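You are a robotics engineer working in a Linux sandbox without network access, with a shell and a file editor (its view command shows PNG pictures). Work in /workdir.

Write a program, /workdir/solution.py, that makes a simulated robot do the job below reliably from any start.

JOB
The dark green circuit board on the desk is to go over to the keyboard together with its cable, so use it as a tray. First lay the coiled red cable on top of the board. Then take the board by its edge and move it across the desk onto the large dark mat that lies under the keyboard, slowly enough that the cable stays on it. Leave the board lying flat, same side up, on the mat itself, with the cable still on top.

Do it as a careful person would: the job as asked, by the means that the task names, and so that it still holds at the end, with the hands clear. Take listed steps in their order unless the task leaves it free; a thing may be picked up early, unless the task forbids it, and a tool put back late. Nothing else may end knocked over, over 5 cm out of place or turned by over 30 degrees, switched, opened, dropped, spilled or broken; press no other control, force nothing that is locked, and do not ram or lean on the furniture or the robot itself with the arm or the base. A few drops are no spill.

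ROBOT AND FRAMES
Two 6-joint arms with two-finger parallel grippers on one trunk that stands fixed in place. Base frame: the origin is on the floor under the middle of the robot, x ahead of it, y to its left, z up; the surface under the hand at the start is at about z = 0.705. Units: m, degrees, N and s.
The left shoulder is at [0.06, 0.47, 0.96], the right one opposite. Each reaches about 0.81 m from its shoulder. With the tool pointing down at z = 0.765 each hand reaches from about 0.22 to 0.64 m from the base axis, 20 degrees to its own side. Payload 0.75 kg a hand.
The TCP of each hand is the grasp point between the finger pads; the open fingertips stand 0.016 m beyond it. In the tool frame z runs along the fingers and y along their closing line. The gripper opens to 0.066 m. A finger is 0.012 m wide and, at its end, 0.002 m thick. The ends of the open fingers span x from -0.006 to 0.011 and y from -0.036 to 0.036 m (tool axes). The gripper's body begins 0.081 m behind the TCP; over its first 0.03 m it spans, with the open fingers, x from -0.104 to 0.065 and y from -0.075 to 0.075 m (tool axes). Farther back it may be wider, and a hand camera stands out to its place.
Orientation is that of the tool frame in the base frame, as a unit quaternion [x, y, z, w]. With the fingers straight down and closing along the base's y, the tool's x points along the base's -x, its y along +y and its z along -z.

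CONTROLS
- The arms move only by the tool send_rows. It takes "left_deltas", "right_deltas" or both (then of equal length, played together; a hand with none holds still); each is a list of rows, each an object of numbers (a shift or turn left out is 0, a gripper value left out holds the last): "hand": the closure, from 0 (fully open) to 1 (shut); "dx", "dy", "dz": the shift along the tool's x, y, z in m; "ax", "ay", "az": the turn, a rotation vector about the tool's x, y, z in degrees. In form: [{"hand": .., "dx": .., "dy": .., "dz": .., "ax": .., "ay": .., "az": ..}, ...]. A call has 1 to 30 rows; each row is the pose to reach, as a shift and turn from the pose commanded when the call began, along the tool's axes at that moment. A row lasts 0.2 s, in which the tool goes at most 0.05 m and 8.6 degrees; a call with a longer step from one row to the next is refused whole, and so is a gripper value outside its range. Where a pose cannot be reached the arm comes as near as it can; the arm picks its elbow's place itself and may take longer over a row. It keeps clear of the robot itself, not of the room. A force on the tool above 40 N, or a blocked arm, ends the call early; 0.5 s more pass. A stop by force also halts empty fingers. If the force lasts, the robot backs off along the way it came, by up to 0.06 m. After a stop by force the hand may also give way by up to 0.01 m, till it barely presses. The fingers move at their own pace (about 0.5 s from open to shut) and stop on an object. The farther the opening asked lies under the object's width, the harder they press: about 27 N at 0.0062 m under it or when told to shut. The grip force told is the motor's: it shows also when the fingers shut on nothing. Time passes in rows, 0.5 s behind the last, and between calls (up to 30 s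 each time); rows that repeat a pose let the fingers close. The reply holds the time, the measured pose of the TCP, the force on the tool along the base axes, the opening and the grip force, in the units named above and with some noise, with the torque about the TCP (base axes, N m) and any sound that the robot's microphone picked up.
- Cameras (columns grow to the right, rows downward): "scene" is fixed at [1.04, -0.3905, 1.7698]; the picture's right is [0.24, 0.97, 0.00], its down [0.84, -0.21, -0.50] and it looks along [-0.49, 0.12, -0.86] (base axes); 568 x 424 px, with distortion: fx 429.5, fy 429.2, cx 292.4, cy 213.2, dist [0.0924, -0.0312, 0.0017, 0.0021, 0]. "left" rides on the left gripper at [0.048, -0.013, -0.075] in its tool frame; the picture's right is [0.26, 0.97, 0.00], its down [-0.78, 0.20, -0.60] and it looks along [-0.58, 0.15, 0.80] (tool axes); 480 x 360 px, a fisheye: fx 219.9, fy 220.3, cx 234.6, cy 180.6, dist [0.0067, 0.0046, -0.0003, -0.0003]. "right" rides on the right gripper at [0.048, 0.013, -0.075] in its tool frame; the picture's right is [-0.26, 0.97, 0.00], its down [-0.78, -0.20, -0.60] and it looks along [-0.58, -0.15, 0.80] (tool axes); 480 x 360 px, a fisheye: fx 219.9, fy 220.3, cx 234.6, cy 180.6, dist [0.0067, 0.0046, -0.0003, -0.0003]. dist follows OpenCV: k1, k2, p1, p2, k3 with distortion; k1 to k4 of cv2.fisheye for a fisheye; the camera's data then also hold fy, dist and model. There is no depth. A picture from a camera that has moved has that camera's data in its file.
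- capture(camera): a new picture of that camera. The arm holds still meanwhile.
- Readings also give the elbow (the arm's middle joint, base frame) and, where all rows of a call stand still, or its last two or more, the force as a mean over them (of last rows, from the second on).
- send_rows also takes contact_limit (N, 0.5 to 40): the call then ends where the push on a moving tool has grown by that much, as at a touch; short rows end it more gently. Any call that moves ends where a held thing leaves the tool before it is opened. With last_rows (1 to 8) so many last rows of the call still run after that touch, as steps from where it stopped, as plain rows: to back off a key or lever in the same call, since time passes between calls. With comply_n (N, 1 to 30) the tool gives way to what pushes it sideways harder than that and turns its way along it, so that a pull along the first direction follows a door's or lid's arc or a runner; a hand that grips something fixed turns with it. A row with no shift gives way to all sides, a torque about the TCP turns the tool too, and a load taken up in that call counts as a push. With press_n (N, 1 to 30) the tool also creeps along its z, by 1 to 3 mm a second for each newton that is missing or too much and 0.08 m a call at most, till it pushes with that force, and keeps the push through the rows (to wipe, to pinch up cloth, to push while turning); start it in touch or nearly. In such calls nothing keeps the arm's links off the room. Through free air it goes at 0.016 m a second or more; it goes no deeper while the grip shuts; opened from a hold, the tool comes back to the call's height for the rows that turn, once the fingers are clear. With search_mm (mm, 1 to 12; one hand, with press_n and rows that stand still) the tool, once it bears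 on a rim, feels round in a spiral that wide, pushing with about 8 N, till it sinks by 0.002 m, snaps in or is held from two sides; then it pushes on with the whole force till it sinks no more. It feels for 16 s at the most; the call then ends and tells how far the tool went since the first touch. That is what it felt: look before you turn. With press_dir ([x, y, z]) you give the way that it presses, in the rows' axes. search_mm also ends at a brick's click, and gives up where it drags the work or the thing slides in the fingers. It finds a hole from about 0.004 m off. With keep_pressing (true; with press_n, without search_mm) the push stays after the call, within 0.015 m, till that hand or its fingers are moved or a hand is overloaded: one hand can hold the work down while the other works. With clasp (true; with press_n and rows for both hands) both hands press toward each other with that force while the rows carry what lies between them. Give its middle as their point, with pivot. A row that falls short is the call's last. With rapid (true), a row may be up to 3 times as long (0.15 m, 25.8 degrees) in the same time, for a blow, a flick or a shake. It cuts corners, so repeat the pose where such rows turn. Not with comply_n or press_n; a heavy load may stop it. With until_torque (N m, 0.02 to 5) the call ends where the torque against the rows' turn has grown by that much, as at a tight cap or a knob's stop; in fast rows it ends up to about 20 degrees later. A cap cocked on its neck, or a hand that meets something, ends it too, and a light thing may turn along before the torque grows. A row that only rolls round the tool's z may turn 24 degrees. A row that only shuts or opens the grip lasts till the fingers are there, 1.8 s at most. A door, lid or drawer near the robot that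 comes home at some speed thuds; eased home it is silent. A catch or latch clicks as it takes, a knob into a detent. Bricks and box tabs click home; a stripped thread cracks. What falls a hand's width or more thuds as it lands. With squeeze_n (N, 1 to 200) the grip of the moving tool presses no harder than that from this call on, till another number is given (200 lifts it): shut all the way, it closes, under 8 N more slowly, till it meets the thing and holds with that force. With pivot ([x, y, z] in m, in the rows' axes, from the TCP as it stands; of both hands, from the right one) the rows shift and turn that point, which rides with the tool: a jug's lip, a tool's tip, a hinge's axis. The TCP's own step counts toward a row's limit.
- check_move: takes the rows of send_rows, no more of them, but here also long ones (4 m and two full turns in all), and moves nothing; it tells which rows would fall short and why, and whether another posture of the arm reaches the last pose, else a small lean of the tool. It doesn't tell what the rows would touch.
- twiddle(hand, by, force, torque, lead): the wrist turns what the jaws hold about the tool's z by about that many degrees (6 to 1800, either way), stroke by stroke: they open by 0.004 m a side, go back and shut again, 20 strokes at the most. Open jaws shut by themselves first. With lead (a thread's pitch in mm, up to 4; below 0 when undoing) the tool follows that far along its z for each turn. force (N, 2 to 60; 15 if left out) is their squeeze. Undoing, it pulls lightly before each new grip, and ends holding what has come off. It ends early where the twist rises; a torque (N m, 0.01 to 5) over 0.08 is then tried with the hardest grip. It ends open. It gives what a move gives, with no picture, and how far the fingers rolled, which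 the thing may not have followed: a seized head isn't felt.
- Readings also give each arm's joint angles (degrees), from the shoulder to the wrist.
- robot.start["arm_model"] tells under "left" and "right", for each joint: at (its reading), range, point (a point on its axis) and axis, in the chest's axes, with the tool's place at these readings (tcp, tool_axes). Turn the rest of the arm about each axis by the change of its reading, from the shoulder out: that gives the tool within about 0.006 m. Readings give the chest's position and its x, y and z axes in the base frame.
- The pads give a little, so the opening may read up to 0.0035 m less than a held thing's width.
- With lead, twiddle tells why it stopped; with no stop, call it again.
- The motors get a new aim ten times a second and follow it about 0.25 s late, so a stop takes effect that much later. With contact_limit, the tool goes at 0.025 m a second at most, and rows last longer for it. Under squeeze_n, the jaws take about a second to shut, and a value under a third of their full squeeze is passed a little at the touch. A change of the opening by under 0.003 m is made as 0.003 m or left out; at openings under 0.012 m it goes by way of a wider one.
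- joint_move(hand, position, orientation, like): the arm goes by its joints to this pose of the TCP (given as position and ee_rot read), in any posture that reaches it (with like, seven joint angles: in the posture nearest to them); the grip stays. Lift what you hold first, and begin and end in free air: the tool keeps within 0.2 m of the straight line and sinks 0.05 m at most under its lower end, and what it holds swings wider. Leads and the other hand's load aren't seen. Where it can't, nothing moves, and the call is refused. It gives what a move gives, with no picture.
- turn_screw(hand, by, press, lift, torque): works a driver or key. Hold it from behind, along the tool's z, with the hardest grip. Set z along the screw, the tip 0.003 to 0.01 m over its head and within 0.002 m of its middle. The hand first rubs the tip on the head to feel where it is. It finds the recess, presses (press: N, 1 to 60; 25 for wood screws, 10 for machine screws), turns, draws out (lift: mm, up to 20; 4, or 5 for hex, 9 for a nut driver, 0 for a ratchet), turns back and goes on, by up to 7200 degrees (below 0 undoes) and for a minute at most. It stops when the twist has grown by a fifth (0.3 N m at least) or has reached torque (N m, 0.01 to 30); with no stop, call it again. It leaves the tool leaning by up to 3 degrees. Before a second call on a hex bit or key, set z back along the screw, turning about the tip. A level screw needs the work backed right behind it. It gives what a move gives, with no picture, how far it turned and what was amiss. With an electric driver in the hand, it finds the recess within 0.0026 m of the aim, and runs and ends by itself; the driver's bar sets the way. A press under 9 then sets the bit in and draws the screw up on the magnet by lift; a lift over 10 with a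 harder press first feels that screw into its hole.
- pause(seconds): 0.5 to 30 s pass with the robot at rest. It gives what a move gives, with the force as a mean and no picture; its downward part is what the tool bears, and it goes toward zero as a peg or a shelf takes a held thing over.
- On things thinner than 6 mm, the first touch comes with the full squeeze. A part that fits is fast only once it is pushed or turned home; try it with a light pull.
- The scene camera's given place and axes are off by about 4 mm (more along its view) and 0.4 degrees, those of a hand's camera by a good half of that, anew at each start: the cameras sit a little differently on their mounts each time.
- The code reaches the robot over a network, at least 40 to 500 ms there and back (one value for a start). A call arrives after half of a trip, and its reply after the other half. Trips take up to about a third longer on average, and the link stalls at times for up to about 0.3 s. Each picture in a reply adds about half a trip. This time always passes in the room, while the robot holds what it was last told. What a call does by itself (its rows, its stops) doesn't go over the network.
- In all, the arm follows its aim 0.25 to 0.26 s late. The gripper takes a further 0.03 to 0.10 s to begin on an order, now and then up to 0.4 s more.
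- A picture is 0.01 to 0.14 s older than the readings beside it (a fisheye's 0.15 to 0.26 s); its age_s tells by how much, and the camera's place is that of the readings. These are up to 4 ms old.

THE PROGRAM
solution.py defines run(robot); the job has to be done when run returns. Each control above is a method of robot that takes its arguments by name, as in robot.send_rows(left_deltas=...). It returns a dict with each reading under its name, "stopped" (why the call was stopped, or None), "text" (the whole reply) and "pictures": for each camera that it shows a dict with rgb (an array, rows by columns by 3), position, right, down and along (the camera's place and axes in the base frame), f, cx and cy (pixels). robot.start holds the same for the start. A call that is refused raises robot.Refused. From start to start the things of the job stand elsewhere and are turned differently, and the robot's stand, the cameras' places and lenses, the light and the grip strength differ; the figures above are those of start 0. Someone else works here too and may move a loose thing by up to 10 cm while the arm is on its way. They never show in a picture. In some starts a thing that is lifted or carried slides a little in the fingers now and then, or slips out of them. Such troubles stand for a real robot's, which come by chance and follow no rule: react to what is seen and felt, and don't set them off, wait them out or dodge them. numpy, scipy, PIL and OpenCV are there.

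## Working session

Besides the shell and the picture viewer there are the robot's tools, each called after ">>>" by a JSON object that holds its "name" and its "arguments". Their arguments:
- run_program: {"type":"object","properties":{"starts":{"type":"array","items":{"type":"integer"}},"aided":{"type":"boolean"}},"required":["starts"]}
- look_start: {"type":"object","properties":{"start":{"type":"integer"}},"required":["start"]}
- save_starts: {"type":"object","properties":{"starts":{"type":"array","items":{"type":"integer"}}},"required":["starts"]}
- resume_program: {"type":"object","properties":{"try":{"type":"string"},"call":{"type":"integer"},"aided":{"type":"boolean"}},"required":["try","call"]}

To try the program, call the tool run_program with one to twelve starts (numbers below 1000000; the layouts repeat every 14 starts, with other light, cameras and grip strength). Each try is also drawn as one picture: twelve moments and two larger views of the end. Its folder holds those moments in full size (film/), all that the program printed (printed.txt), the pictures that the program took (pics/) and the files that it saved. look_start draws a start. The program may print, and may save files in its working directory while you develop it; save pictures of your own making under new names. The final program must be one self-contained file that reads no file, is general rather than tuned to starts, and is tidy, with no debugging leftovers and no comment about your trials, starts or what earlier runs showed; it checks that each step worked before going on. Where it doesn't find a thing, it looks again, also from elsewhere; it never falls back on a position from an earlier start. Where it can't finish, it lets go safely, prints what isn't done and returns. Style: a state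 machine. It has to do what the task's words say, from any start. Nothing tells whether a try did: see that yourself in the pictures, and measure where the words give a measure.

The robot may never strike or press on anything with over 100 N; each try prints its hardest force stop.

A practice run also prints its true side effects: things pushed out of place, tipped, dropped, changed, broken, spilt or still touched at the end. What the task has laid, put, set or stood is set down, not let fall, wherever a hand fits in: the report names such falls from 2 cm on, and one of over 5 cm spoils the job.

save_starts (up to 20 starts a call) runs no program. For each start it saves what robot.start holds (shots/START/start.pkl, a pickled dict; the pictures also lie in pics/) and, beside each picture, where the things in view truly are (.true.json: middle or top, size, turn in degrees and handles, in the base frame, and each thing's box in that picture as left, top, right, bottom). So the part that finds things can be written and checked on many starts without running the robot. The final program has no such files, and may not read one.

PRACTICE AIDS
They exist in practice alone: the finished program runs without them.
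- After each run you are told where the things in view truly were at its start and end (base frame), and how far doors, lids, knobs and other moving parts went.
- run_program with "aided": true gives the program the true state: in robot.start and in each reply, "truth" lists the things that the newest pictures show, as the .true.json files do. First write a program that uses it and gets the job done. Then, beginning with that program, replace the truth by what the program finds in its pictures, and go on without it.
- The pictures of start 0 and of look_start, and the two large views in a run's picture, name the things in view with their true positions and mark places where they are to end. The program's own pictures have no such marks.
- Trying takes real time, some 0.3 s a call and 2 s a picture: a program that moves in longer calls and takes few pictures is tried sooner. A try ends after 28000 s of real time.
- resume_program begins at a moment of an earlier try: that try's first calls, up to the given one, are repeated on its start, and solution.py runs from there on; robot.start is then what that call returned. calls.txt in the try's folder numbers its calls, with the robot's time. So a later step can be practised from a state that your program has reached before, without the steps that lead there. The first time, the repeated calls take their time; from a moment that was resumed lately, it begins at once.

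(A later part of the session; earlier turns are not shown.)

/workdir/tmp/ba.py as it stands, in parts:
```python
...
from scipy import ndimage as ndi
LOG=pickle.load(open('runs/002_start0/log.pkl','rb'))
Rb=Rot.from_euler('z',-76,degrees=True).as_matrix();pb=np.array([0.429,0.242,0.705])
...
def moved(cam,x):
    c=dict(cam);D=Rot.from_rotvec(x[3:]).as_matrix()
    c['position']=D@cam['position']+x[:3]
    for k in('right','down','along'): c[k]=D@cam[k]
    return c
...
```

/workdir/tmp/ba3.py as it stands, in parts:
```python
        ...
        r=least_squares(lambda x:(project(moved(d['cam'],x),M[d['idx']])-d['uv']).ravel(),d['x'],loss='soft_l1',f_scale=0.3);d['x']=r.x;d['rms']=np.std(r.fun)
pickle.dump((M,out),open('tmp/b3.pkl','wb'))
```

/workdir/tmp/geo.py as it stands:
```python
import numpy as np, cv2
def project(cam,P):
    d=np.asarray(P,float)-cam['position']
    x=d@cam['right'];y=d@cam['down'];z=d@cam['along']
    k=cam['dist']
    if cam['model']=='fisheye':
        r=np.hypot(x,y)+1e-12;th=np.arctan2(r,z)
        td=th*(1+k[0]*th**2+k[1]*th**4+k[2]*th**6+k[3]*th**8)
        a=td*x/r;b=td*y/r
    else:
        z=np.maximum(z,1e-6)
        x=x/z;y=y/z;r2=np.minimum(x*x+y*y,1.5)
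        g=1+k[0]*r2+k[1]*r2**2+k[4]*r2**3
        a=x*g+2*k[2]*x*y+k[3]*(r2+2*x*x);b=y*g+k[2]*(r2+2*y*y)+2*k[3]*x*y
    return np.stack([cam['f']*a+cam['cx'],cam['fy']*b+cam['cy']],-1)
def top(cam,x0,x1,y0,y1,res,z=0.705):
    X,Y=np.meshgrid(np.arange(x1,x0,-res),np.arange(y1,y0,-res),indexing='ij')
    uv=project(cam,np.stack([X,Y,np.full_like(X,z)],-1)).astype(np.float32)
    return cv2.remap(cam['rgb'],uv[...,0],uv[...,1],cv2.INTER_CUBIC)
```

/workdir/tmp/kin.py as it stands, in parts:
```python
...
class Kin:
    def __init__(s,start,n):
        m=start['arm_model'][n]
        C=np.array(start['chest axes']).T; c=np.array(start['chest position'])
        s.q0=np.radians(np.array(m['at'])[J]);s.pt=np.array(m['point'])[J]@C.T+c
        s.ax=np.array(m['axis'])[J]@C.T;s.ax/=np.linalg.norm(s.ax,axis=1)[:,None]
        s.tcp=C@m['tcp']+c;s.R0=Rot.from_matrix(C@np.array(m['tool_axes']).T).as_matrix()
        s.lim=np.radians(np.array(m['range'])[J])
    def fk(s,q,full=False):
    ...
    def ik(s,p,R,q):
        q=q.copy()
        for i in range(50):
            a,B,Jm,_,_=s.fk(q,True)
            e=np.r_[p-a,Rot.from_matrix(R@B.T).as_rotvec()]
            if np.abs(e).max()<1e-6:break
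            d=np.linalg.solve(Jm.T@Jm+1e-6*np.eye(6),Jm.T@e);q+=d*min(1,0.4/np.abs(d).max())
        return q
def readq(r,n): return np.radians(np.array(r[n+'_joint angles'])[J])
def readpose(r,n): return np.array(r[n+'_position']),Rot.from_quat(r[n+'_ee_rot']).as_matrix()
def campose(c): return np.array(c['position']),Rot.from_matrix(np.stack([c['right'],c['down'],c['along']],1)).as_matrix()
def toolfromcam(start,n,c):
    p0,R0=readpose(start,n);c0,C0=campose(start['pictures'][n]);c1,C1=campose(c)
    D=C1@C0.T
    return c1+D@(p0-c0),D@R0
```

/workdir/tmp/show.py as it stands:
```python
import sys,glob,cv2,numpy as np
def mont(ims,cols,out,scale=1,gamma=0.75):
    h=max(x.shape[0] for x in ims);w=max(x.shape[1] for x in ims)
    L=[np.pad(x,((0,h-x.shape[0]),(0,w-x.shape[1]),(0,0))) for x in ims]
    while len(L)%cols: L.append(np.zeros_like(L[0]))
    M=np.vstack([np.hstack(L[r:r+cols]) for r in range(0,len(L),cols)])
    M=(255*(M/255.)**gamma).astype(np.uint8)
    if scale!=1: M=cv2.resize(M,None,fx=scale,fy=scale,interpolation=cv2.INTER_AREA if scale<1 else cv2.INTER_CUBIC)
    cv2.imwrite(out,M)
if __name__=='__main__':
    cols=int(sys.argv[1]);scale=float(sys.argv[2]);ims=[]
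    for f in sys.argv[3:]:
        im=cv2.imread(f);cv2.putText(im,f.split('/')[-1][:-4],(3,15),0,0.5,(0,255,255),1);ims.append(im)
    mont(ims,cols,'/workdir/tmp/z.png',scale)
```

```bash
cd /workdir; cat > tmp/armfit.py <<'E'
import sys; sys.path.insert(0,'tmp')
from geo import *
from kin import *
import pickle
from scipy.optimize import least_squares
np.set_printoptions(precision=2,suppress=True,linewidth=190)
M,out=pickle.load(open('tmp/b3.pkl','rb'))
def grav(K,q):
    p,R,Jm,A,P=K.fk(q,True)
    coms=[(P[1]+P[2])/2,P[3],P[4],p-0.11*R[:,2]];ms=[0.8,0.7,0.2,0.8];first=[1,2,4,5]
    tau=np.zeros(6)
    for c,m,f in zip(coms,ms,first):
        for j in range(f+1): tau[j]+=np.cross(c-P[j],[0,0,-9.8*m])@A[j]
    return tau
for run,(S,data) in out.items():
    n='left';K=Kin(S,n);ds=[d for d in data if d['arm']==n]
    p0,R0=readpose(S,n);c0,C0=campose(S['pictures'][n]);mt=R0.T@(c0-p0);mR=R0.T@C0
    fkerr=[]
    for d in ds:
        p,R=toolfromcam(S,n,d['pic']);d['qr']=readq(d['L'],n);d['q']=K.ik(p,R,d['qr']);d['g']=grav(K,d['q'])
        fkerr.append(np.r_[(K.fk(d['qr'])[0]-readpose(d['L'],n)[0])*1000])
    print(run,'fk err mean/std',np.mean(fkerr,0),np.std(fkerr,0))
    groups=sorted(set(tuple(d['pb']) for d in ds))
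    def f(z,flex,per=False):
        r=[]
        for d in ds:
            gi=groups.index(tuple(d['pb']));b=z[19+4*gi:23+4*gi]
            p,R=K.fk(d['q']+z[:6]+(z[12:18]*d['g'] if flex==1 else z[12:18]*np.tanh(d['g']/0.05) if flex==2 else 0))
            c=dict(d['pic']);c['position']=p+R@(mt+z[6:9]);c['right'],c['down'],c['along']=(R@Rot.from_rotvec(z[9:12]).as_matrix()@mR).T
            P=(M[d['idx']]*[1+z[18],1+z[18],1])@(Rot.from_rotvec([0,0,b[3]]).as_matrix()@d['Rb']).T+d['pb']+b[:3]
            r.append((project(c,P)-d['uv']).ravel())
        if per: return np.array([np.sqrt((x**2).mean()) for x in r])
        return np.concatenate(r+[z[:6]/0.05,z[6:9]/0.002,z[9:12]/0.004,z[12:18]/0.02,(z[19:].reshape(-1,4)/[0.0003,0.0003,0.0003,0.003]).ravel()])
    for flex in (0,1,2):
        r=least_squares(f,np.zeros(19+4*len(groups)),args=(flex,),x_scale=0.01,loss='soft_l1');z=r.x
        print(' flex',flex,'rms %.2f'%np.std(r.fun),'dq',np.degrees(z[:6]),'mount',z[6:9]*1000,np.degrees(z[9:12]),'flex',np.degrees(z[12:18]),'scale %.4f'%z[18],z[19:]*1000)
        if flex==1: print('   ',f(z,flex,True))
    leads=[]
    prev=None
    for d in ds:
        qc=K.ik(*d['L']['cmd'],d['q'])
        if prev is not None and d['i']==prev[0]+1: leads.append(np.r_[np.degrees(qc-d['q']),np.degrees(qc-prev[1])])
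        prev=(d['i'],qc)
    leads=np.array(leads)
    for j in range(6):
        a=leads[leads[:,6+j]>3,j];b=leads[leads[:,6+j]<-3,j]
        print('  lead',j,'+ %.2f(%.2f) - %.2f(%.2f)'%(a.mean(),a.std(),b.mean(),b.std()))
E
time python3 tmp/armfit.py
```

```text
003_start1 fk err mean/std [-0.04  0.24 -0.15] [0.29 0.26 0.28]
 flex 0 rms 0.55 dq [ 0.45  0.01  0.24 -1.12 -1.7  -3.16] mount [ 2.55 -0.72 -0.53] [ 0.07 -0.12  0.02] flex [-0.  0. -0. -0.  0. -0.] scale -0.0111 [ 3.51 -0.07  0.02 -2.63  3.46 -0.92 -0.42  8.55]
 flex 1 rms 0.29 dq [ 0.67 -0.19  0.32 -1.15 -1.71 -3.08] mount [ 2.64 -0.37 -1.85] [ 0.11 -0.23  0.01] flex [ 0.    0.04  0.05  0.04 -0.47 -0.  ] scale -0.0171 [ 0.71  0.07  0.15 -4.82  0.17 -0.97 -0.12  4.88]
    [0.19 0.15 0.22 0.16 0.15 0.42 0.37 0.16 0.17 0.31 0.15 0.2  0.31 0.36 0.23 0.21 0.3  0.21 0.15 0.22 0.18]
 flex 2 rms 0.50 dq [ 0.48  0.07  0.2  -1.12 -1.68 -3.15] mount [ 2.54 -0.66 -1.  ] [ 0.07 -0.13  0.02] flex [-0.    0.01  0.03  0.   -0.03 -0.07] scale -0.0117 [ 3.07 -0.07  0.04 -2.95  3.03 -0.93 -0.38  7.95]
  lead 0 + 0.17(0.11) - -0.13(0.07)
  lead 1 + 0.66(0.17) - -1.31(0.26)
  lead 2 + 0.42(0.15) - -0.39(0.22)
  lead 3 + -0.26(0.37) - -0.10(0.20)
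  lead 4 + 0.16(0.20) - -0.29(0.17)
  lead 5 + 0.43(0.30) - -0.01(0.28)
003_start4 fk err mean/std [ 0.09 -0.24  0.17] [0.2  0.38 0.34]
 flex 0 rms 1.00 dq [ 0.69  0.47 -0.57 -1.93 -2.22  2.84] mount [-2.83  1.22  0.41] [ 0.18  0.39 -0.02] flex [ 0. -0.  0.  0. -0.  0.] scale -0.0121 [10.37 -0.23 -0.03  3.32]
 flex 1 rms 0.89 dq [ 0.75  0.61 -0.78 -1.94 -2.2   2.85] mount [-2.56  1.43 -0.2 ] [ 0.23  0.27 -0.02] flex [ 0.   -0.01  0.08 -0.11 -0.32 -0.  ] scale -0.0142 [ 9.17 -0.21 -0.    2.12]
    [0.13 0.17 0.24 0.12 0.14 0.21 0.11 0.17 0.22 0.27 0.16 0.14 0.21 0.3  0.18 0.21 0.15 0.19 0.25 0.15]
 flex 2 rms 0.97 dq [ 0.71  0.42 -0.48 -1.94 -2.19  2.85] mount [-2.75  1.31  0.22] [ 0.21  0.36 -0.02] flex [ 0.    0.07 -0.08  0.   -0.01 -0.01] scale -0.0125 [10.03 -0.23 -0.    3.08]
  lead 0 + 0.05(0.08) - -0.15(0.08)
  lead 1 + 0.33(0.27) - -1.68(0.15)
  lead 2 + 0.29(0.50) - -0.08(0.50)
  lead 3 + -0.17(0.23) - -0.45(0.08)
  lead 4 + -0.09(0.35) - -0.33(0.43)
  lead 5 + 0.11(0.15) - -0.20(0.13)
003_start12 fk err mean/std [ 0.2  -0.24  0.01] [0.15 0.3  0.23]
 flex 0 rms 0.27 dq [-0.87  0.27 -0.71  2.32  1.74  2.37] mount [ 0.63 -1.08 -0.64] [ 0.07 -0.12 -0.  ] flex [ 0.  0. -0. -0. -0. -0.] scale -0.0101 [-1.34  0.11  0.36 13.07]
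 flex 1 rms 0.23 dq [-0.95  0.61 -0.91  2.32  1.73  2.35] mount [ 0.9  -0.99  0.3 ] [ 0.1  -0.16 -0.  ] flex [ 0.   -0.06  0.03  0.22  0.13 -0.01] scale -0.0083 [-0.1  -0.03 -0.03 14.47]
    [0.18 0.18 0.13 0.19 0.19 0.16 0.11 0.16 0.15 0.15 0.3  0.15 0.19 0.14 0.24 0.14 0.27 0.17 0.19 0.18 0.16 0.21]
 flex 2 rms 0.25 dq [-0.92  0.03 -0.55  2.31  1.71  2.37] mount [ 0.72 -1.2   0.68] [ 0.05 -0.13 -0.  ] flex [ 0.    0.   -0.09  0.04  0.05 -0.21] scale -0.0092 [-0.74  0.1   0.15 13.99]
  lead 0 + 0.14(0.12) - -0.28(0.13)
  lead 1 + 0.45(0.24) - -1.30(0.25)
  lead 2 + 0.32(0.18) - -0.24(0.21)
  lead 3 + 0.07(0.18) - -0.11(0.35)
  lead 4 + 0.21(0.22) - -0.10(0.33)
  lead 5 + 0.25(0.31) - -0.40(0.27)
real	0m10.572s
user	0m20.111s
sys	0m0.048s
```

```bash
cd /workdir; cat > tmp/col.py <<'E'
import sys; sys.path.insert(0,'tmp')
from geo import *
import pickle,json
import matplotlib
E
python3 tmp/col.py 2>&1 | tail -1
cat > tmp/col.py <<'E'
import sys; sys.path.insert(0,'tmp')
from geo import *
from show import mont
import pickle,json
ims=[]
def feats(rgb):
    f=np.log(cv2.GaussianBlur(rgb.astype(np.float32),(0,0),0.8)+8)
    return f[...,0]-f[...,1],f[...,1]-f[...,2]
for i in range(14):
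    s=pickle.load(open(f'shots/{i}/start.pkl','rb'))
    T={t['name']:t for t in json.load(open(f'shots/{i}/pics/000_scene.true.json'))['things']}
    line='%2d'%i
    for c in ['scene','left','right']:
        cam=s['pictures'][c];a,b=feats(cam['rgb'])
        def at(p,r,z=0.706):
            X,Y=np.meshgrid(np.linspace(-r,r,25),np.linspace(-r,r,25))
            uv=project(cam,np.stack([X+p[0],Y+p[1],X*0+z],-1)).astype(np.float32)
            return cv2.remap(a,uv[...,0],uv[...,1],1).ravel(),cv2.remap(b,uv[...,0],uv[...,1],1).ravel()
        A,B=at(T['coiled cable']['centre'],0.05);k=A>np.percentile(A,95)
        pad=T['desk pad']['centre']
        A2,B2=at(T['sound card']['centre'],0.03);A3,B3=at([pad[0]-0.03,pad[1]+0.27],0.03)
        line+=' | w %.2f %.2f r %.2f %.2f b %5.2f %5.2f m %5.2f %5.2f'%(np.median(A),np.median(B),np.median(A[k]),np.median(B[k]),np.median(A2),np.median(B2),np.median(A3),np.median(B3))
    print(line)
E
python3 tmp/col.py
```

```text
ModuleNotFoundError: No module named 'matplotlib'
 0 | w 0.25 0.17 r 0.64 0.04 b -0.23 -0.11 m -0.03 -0.07 | w 0.36 0.32 r 0.85 0.05 b -0.30 -0.09 m -0.12 -0.20 | w 0.29 0.28 r 0.76 0.00 b -0.29 -0.15 m -0.18 -0.24
 1 | w 0.31 0.20 r 0.69 0.04 b -0.17 -0.10 m -0.08 -0.18 | w 0.30 0.28 r 0.80 -0.01 b -0.36 -0.13 m -0.17 -0.24 | w 0.41 0.31 r 0.91 0.06 b -0.20 -0.09 m -0.06 -0.19
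 2 | w 0.32 0.27 r 0.76 0.06 b -0.23 -0.08 m -0.11 -0.18 | w 0.30 0.33 r 0.82 0.02 b -0.29 -0.11 m -0.19 -0.24 | w 0.32 0.29 r 0.82 0.03 b -0.23 -0.10 m -0.15 -0.20
 3 | w 0.33 0.26 r 0.74 0.06 b -0.02 -0.03 m -0.04 -0.14 | w 0.27 0.30 r 0.80 -0.02 b -0.30 -0.15 m  0.00  0.00 | w 0.32 0.30 r 0.81 0.03 b -0.20 -0.12 m -0.11 -0.20
 4 | w 0.37 0.16 r 0.71 0.10 b -0.09 -0.15 m -0.10 -0.20 | w 0.34 0.34 r 0.85 0.06 b -0.25 -0.11 m -0.14 -0.21 | w 0.31 0.30 r 0.83 0.01 b -0.27 -0.12 m -0.16 -0.22
 5 | w 0.37 0.30 r 0.65 0.27 b -0.22 -0.11 m -0.08 -0.17 | w 0.34 0.32 r 0.84 0.01 b -0.31 -0.14 m -0.15 -0.23 | w 0.35 0.31 r 0.82 0.03 b  0.00 -0.05 m -0.13 -0.21
 6 | w 0.33 0.24 r 0.64 0.19 b -0.23 -0.07 m  0.01 -0.02 | w 0.33 0.30 r 0.88 0.01 b -0.31 -0.12 m -0.16 -0.23 | w 0.32 0.30 r 0.83 0.02 b -0.01 -0.06 m -0.16 -0.22
 7 | w 0.25 0.14 r 0.68 0.03 b -0.11 -0.10 m -0.11 -0.20 | w 0.32 0.28 r 0.81 0.00 b -0.29 -0.13 m -0.15 -0.25 | w 0.29 0.24 r 0.85 -0.04 b -0.23 -0.17 m -0.18 -0.27
 8 | w 0.35 0.29 r 0.66 0.23 b -0.23 -0.09 m -0.16 -0.19 | w 0.34 0.33 r 0.86 0.05 b -0.28 -0.07 m  0.00  0.00 | w 0.34 0.36 r 0.87 0.07 b -0.28 -0.08 m -0.16 -0.19
 9 | w 0.30 0.27 r 0.76 0.04 b -0.10 -0.08 m -0.11 -0.17 | w 0.32 0.30 r 0.82 -0.00 b -0.35 -0.12 m -0.18 -0.24 | w 0.29 0.28 r 0.79 -0.02 b -0.14 -0.15 m -0.20 -0.26
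10 | w 0.24 0.15 r 0.60 0.08 b -0.30 -0.14 m -0.07 -0.12 | w 0.32 0.32 r 0.82 0.02 b -0.33 -0.11 m -0.17 -0.23 | w 0.31 0.30 r 0.81 0.06 b -0.26 -0.10 m -0.15 -0.21
11 | w 0.33 0.25 r 0.58 0.21 b -0.31 -0.15 m -0.17 -0.23 | w 0.31 0.34 r 0.83 0.04 b -0.36 -0.12 m -0.17 -0.25 | w 0.24 0.16 r 0.76 0.03 b -0.23 -0.16 m -0.19 -0.25
12 | w 0.26 0.16 r 0.72 0.01 b -0.18 -0.08 m -0.09 -0.14 | w 0.33 0.33 r 0.83 0.04 b -0.33 -0.09 m -0.16 -0.21 | w 0.34 0.33 r 0.85 0.05 b -0.13 -0.11 m -0.11 -0.20
13 | w 0.26 0.17 r 0.71 -0.00 b -0.21 -0.08 m -0.09 -0.11 | w 0.40 0.39 r 0.92 0.06 b -0.28 -0.05 m -0.09 -0.15 | w 0.34 0.35 r 0.81 0.05 b -0.14 -0.12 m -0.16 -0.20
```

```bash
cd /workdir; cat > tmp/hull.py <<'E'
import sys; sys.path.insert(0,'tmp')
from geo import *
from kin import *
from show import mont
import pickle
LOG=pickle.load(open('runs/002_start0/log.pkl','rb'));S=LOG[0]
F=np.array([(0.005,-0.001,0.018),(0.005,0.004,0.018),(-0.006,-0.001,0.016),(-0.006,0.004,0.016),(0.016,-0.001,-0.03),(0.02,0.03,-0.028),(0.024,0.045,-0.04),(0.024,0.045,-0.07),(0.022,-0.001,-0.07),(-0.024,-0.001,-0.04),(-0.024,0.045,-0.04),(-0.03,-0.001,-0.08),(-0.03,0.045,-0.08)])
ims=[]
for L,n,gap in [(LOG[12],'left',0.066),(LOG[13],'left',0.02),(LOG[14],'left',0.0),(S,'right',0.066)]:
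    cam=L['pictures'][n];p,R=toolfromcam(S,n,cam);im=cam['rgb'][:,:,::-1].copy();im=cv2.resize(im,None,fx=1.5,fy=1.5)
    for s in(1,-1):
        P=(F+[0,gap/2,0])*[1,s,1]
        uv=project(cam,P@R.T+p)*1.5
        cv2.polylines(im,[cv2.convexHull(uv.astype(np.int32))],True,(0,255,255),1)
        for k,u in enumerate(uv): cv2.putText(im,str(k),tuple(u.astype(int)),0,0.4,(0,255,0))
    ims.append(im)
mont(ims,2,'tmp/z.png')
E
python3 tmp/hull.py
```

```text
(no output)
```

View /workdir/tmp/z.png

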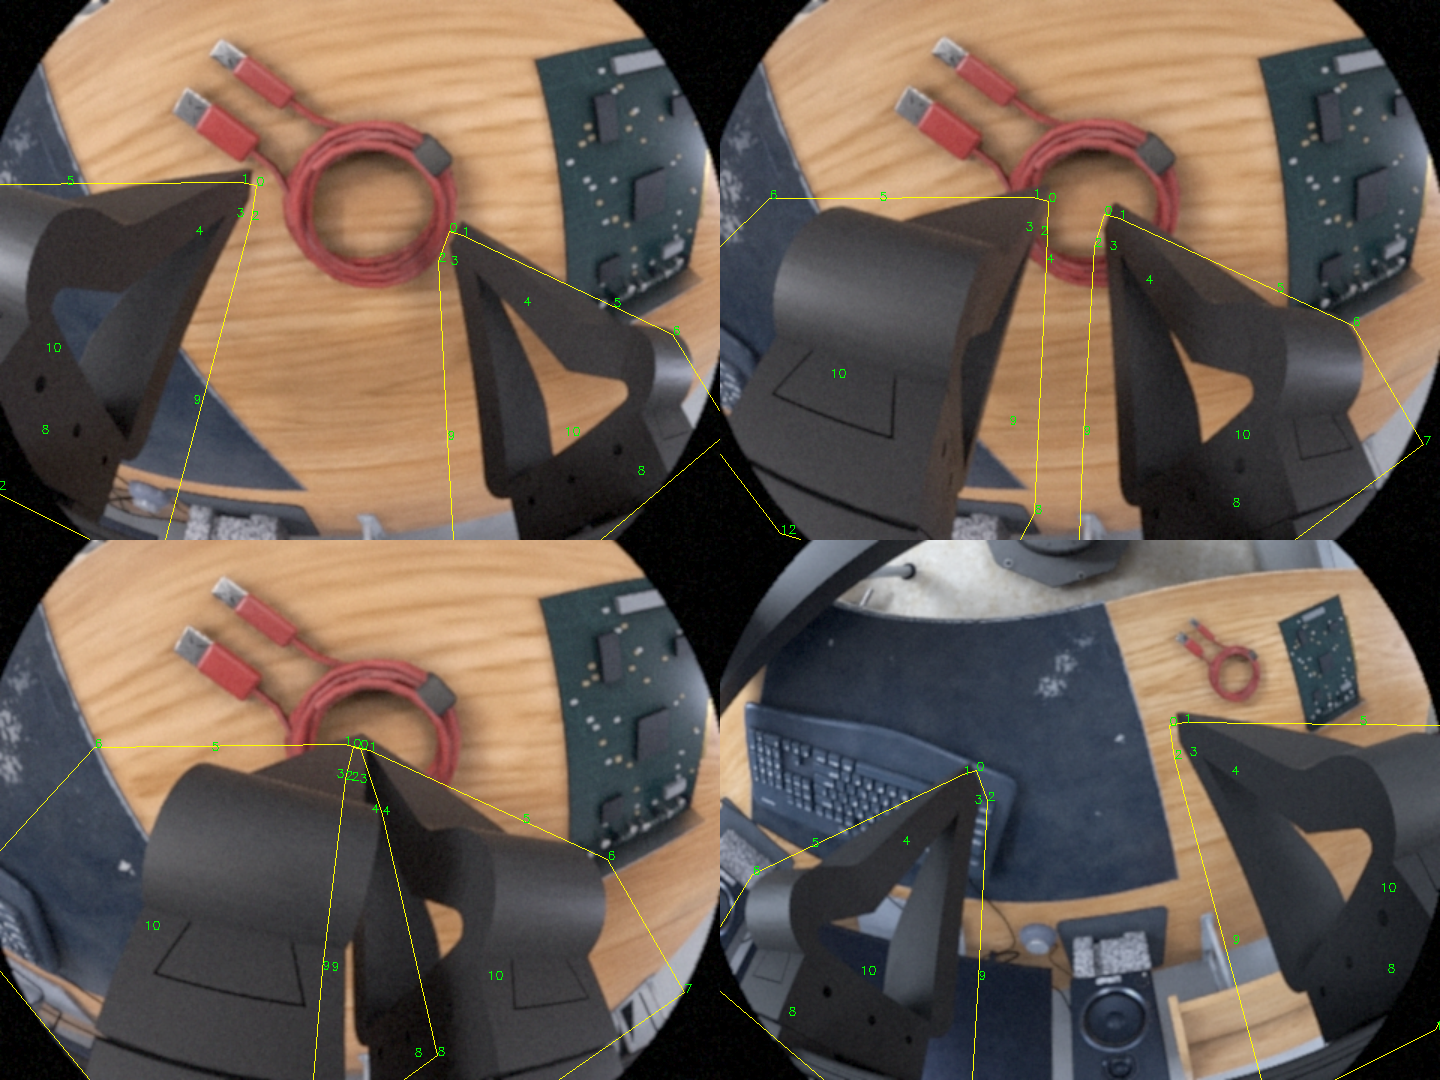

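```bash
cd /workdir; cat > tmp/meas.py <<'E'
import sys; sys.path.insert(0,'tmp')
from ba import moved
from geo import *
from kin import *
from show import mont
import pickle
from scipy.optimize import least_squares
np.set_printoptions(precision=1,suppress=True,linewidth=190)
M,out=pickle.load(open('tmp/b3.pkl','rb'))
M=M.copy();M[:,:2]*=0.9895
print([tuple(float(x) for x in np.round(m[:2]*1000,1)) for m in M])
cams=[]
for run,(S,data) in out.items():
    for d in data:
        if d['arm']!='left' or len(d['idx'])<28: continue
        r=least_squares(lambda x:(project(moved(d['cam'],x),M[d['idx']])-d['uv']).ravel(),d['x'],loss='soft_l1',f_scale=0.3)
        cams.append(moved(d['cam'],r.x))
print(len(cams))
res=0.00033;hw=0.08;hl=0.1
ims=[]
for z in (0.0016,0.005,0.009,0.018):
    V,U=np.meshgrid(np.arange(hl,-hl,-res),np.arange(-hw,hw,res),indexing='ij');P=np.stack([U,V,np.full_like(U,z)],-1)
    st=[]
    for c in cams:
        uv=project(c,P).astype(np.float32);st.append(cv2.remap(c['rgb'],uv[...,0],uv[...,1],cv2.INTER_CUBIC))
    im=np.median(st,0).astype(np.uint8)
    g=im.astype(float)
    if z==0.0016:
        row=g[int((hl+0.065)/res):int((hl+0.078)/res),:,0].mean(0);dr=np.diff(row);print('x edges',(-hw+(dr.argmin()+.5)*res)*1000,(-hw+(dr.argmax()+.5)*res)*1000)
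        col=g[:,int(0.03/res):int(0.05/res),0].mean(1);dc=np.diff(col);k=300+dc[300:].argmax();print('far edge',(hl-(k+.5)*res)*1000)
    if z==0.018:
        col=g[:,int(0.04/res):int(0.12/res),2].mean(1);k=col[:90].argmax();print('bracket top y',(hl-k*res)*1000)
    im=im[:,:,::-1].copy()
    for t in range(-80,101,10):
        cv2.line(im,(int((t/1000+hw)/res),0),(int((t/1000+hw)/res),12 if t else 30),(0,255,255));cv2.line(im,(0,int((hl-t/1000)/res)),(12 if t else 30,int((hl-t/1000)/res)),(0,255,255))
    ims.append(im)
mont(ims,4,'tmp/z.png')
# bracket top line from single views: y of the bright line in the plane z=18 against view slope
A=[];b=[]
for c in cams:
    ys=np.arange(0.07,0.095,0.0001);X,Y=np.meshgrid(np.linspace(-0.04,0.04,60),ys)
    uv=project(c,np.stack([X,Y,X*0+0.018],-1)).astype(np.float32);pr=cv2.remap(c['rgb'][...,2],uv[...,0],uv[...,1],cv2.INTER_CUBIC).mean(1)
    pr=np.convolve(pr,np.ones(7)/7,'same');k=pr[4:-4].argmax()+4
    sl=(0.082-c['position'][1])/(c['position'][2]-0.018)
    A.append([1,sl]);b.append(ys[k]*1000)
A=np.array(A);b=np.array(b);ok=np.abs(b-np.median(b))<2
print(np.linalg.lstsq(A[ok],b[ok],rcond=None)[0],ok.sum(),b[ok].std())
E
python3 tmp/meas.py
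```

```text
[(5.6, 54.3), (-11.1, 53.3), (6.6, 48.1), (-48.9, 42.9), (-33.2, 41.2), (9.0, 33.9), (-30.2, 32.6), (-32.7, 22.7), (16.9, 13.3), (-48.1, 12.7), (-45.3, 10.3), (26.2, 5.7), (33.2, 4.8), (37.4, -8.3), (-22.2, -13.4), (-27.8, -16.2), (27.1, -18.0), (41.2, -18.5), (44.8, -23.7), (-45.2, -32.2), (3.8, -33.1), (53.4, -35.7), (-11.9, -41.5), (14.3, -42.0), (45.2, -42.3), (39.2, -43.6), (40.4, -49.3), (8.1, -49.6), (-49.6, -49.7), (-26.2, -53.1), (26.8, -72.2), (16.5, -63.2)]
48
x edges -60.035000000000004 59.42499999999999
far edge -82.985
bracket top y 81.85000000000001
[82.2 -0.3] 43 0.24697192655048933
```

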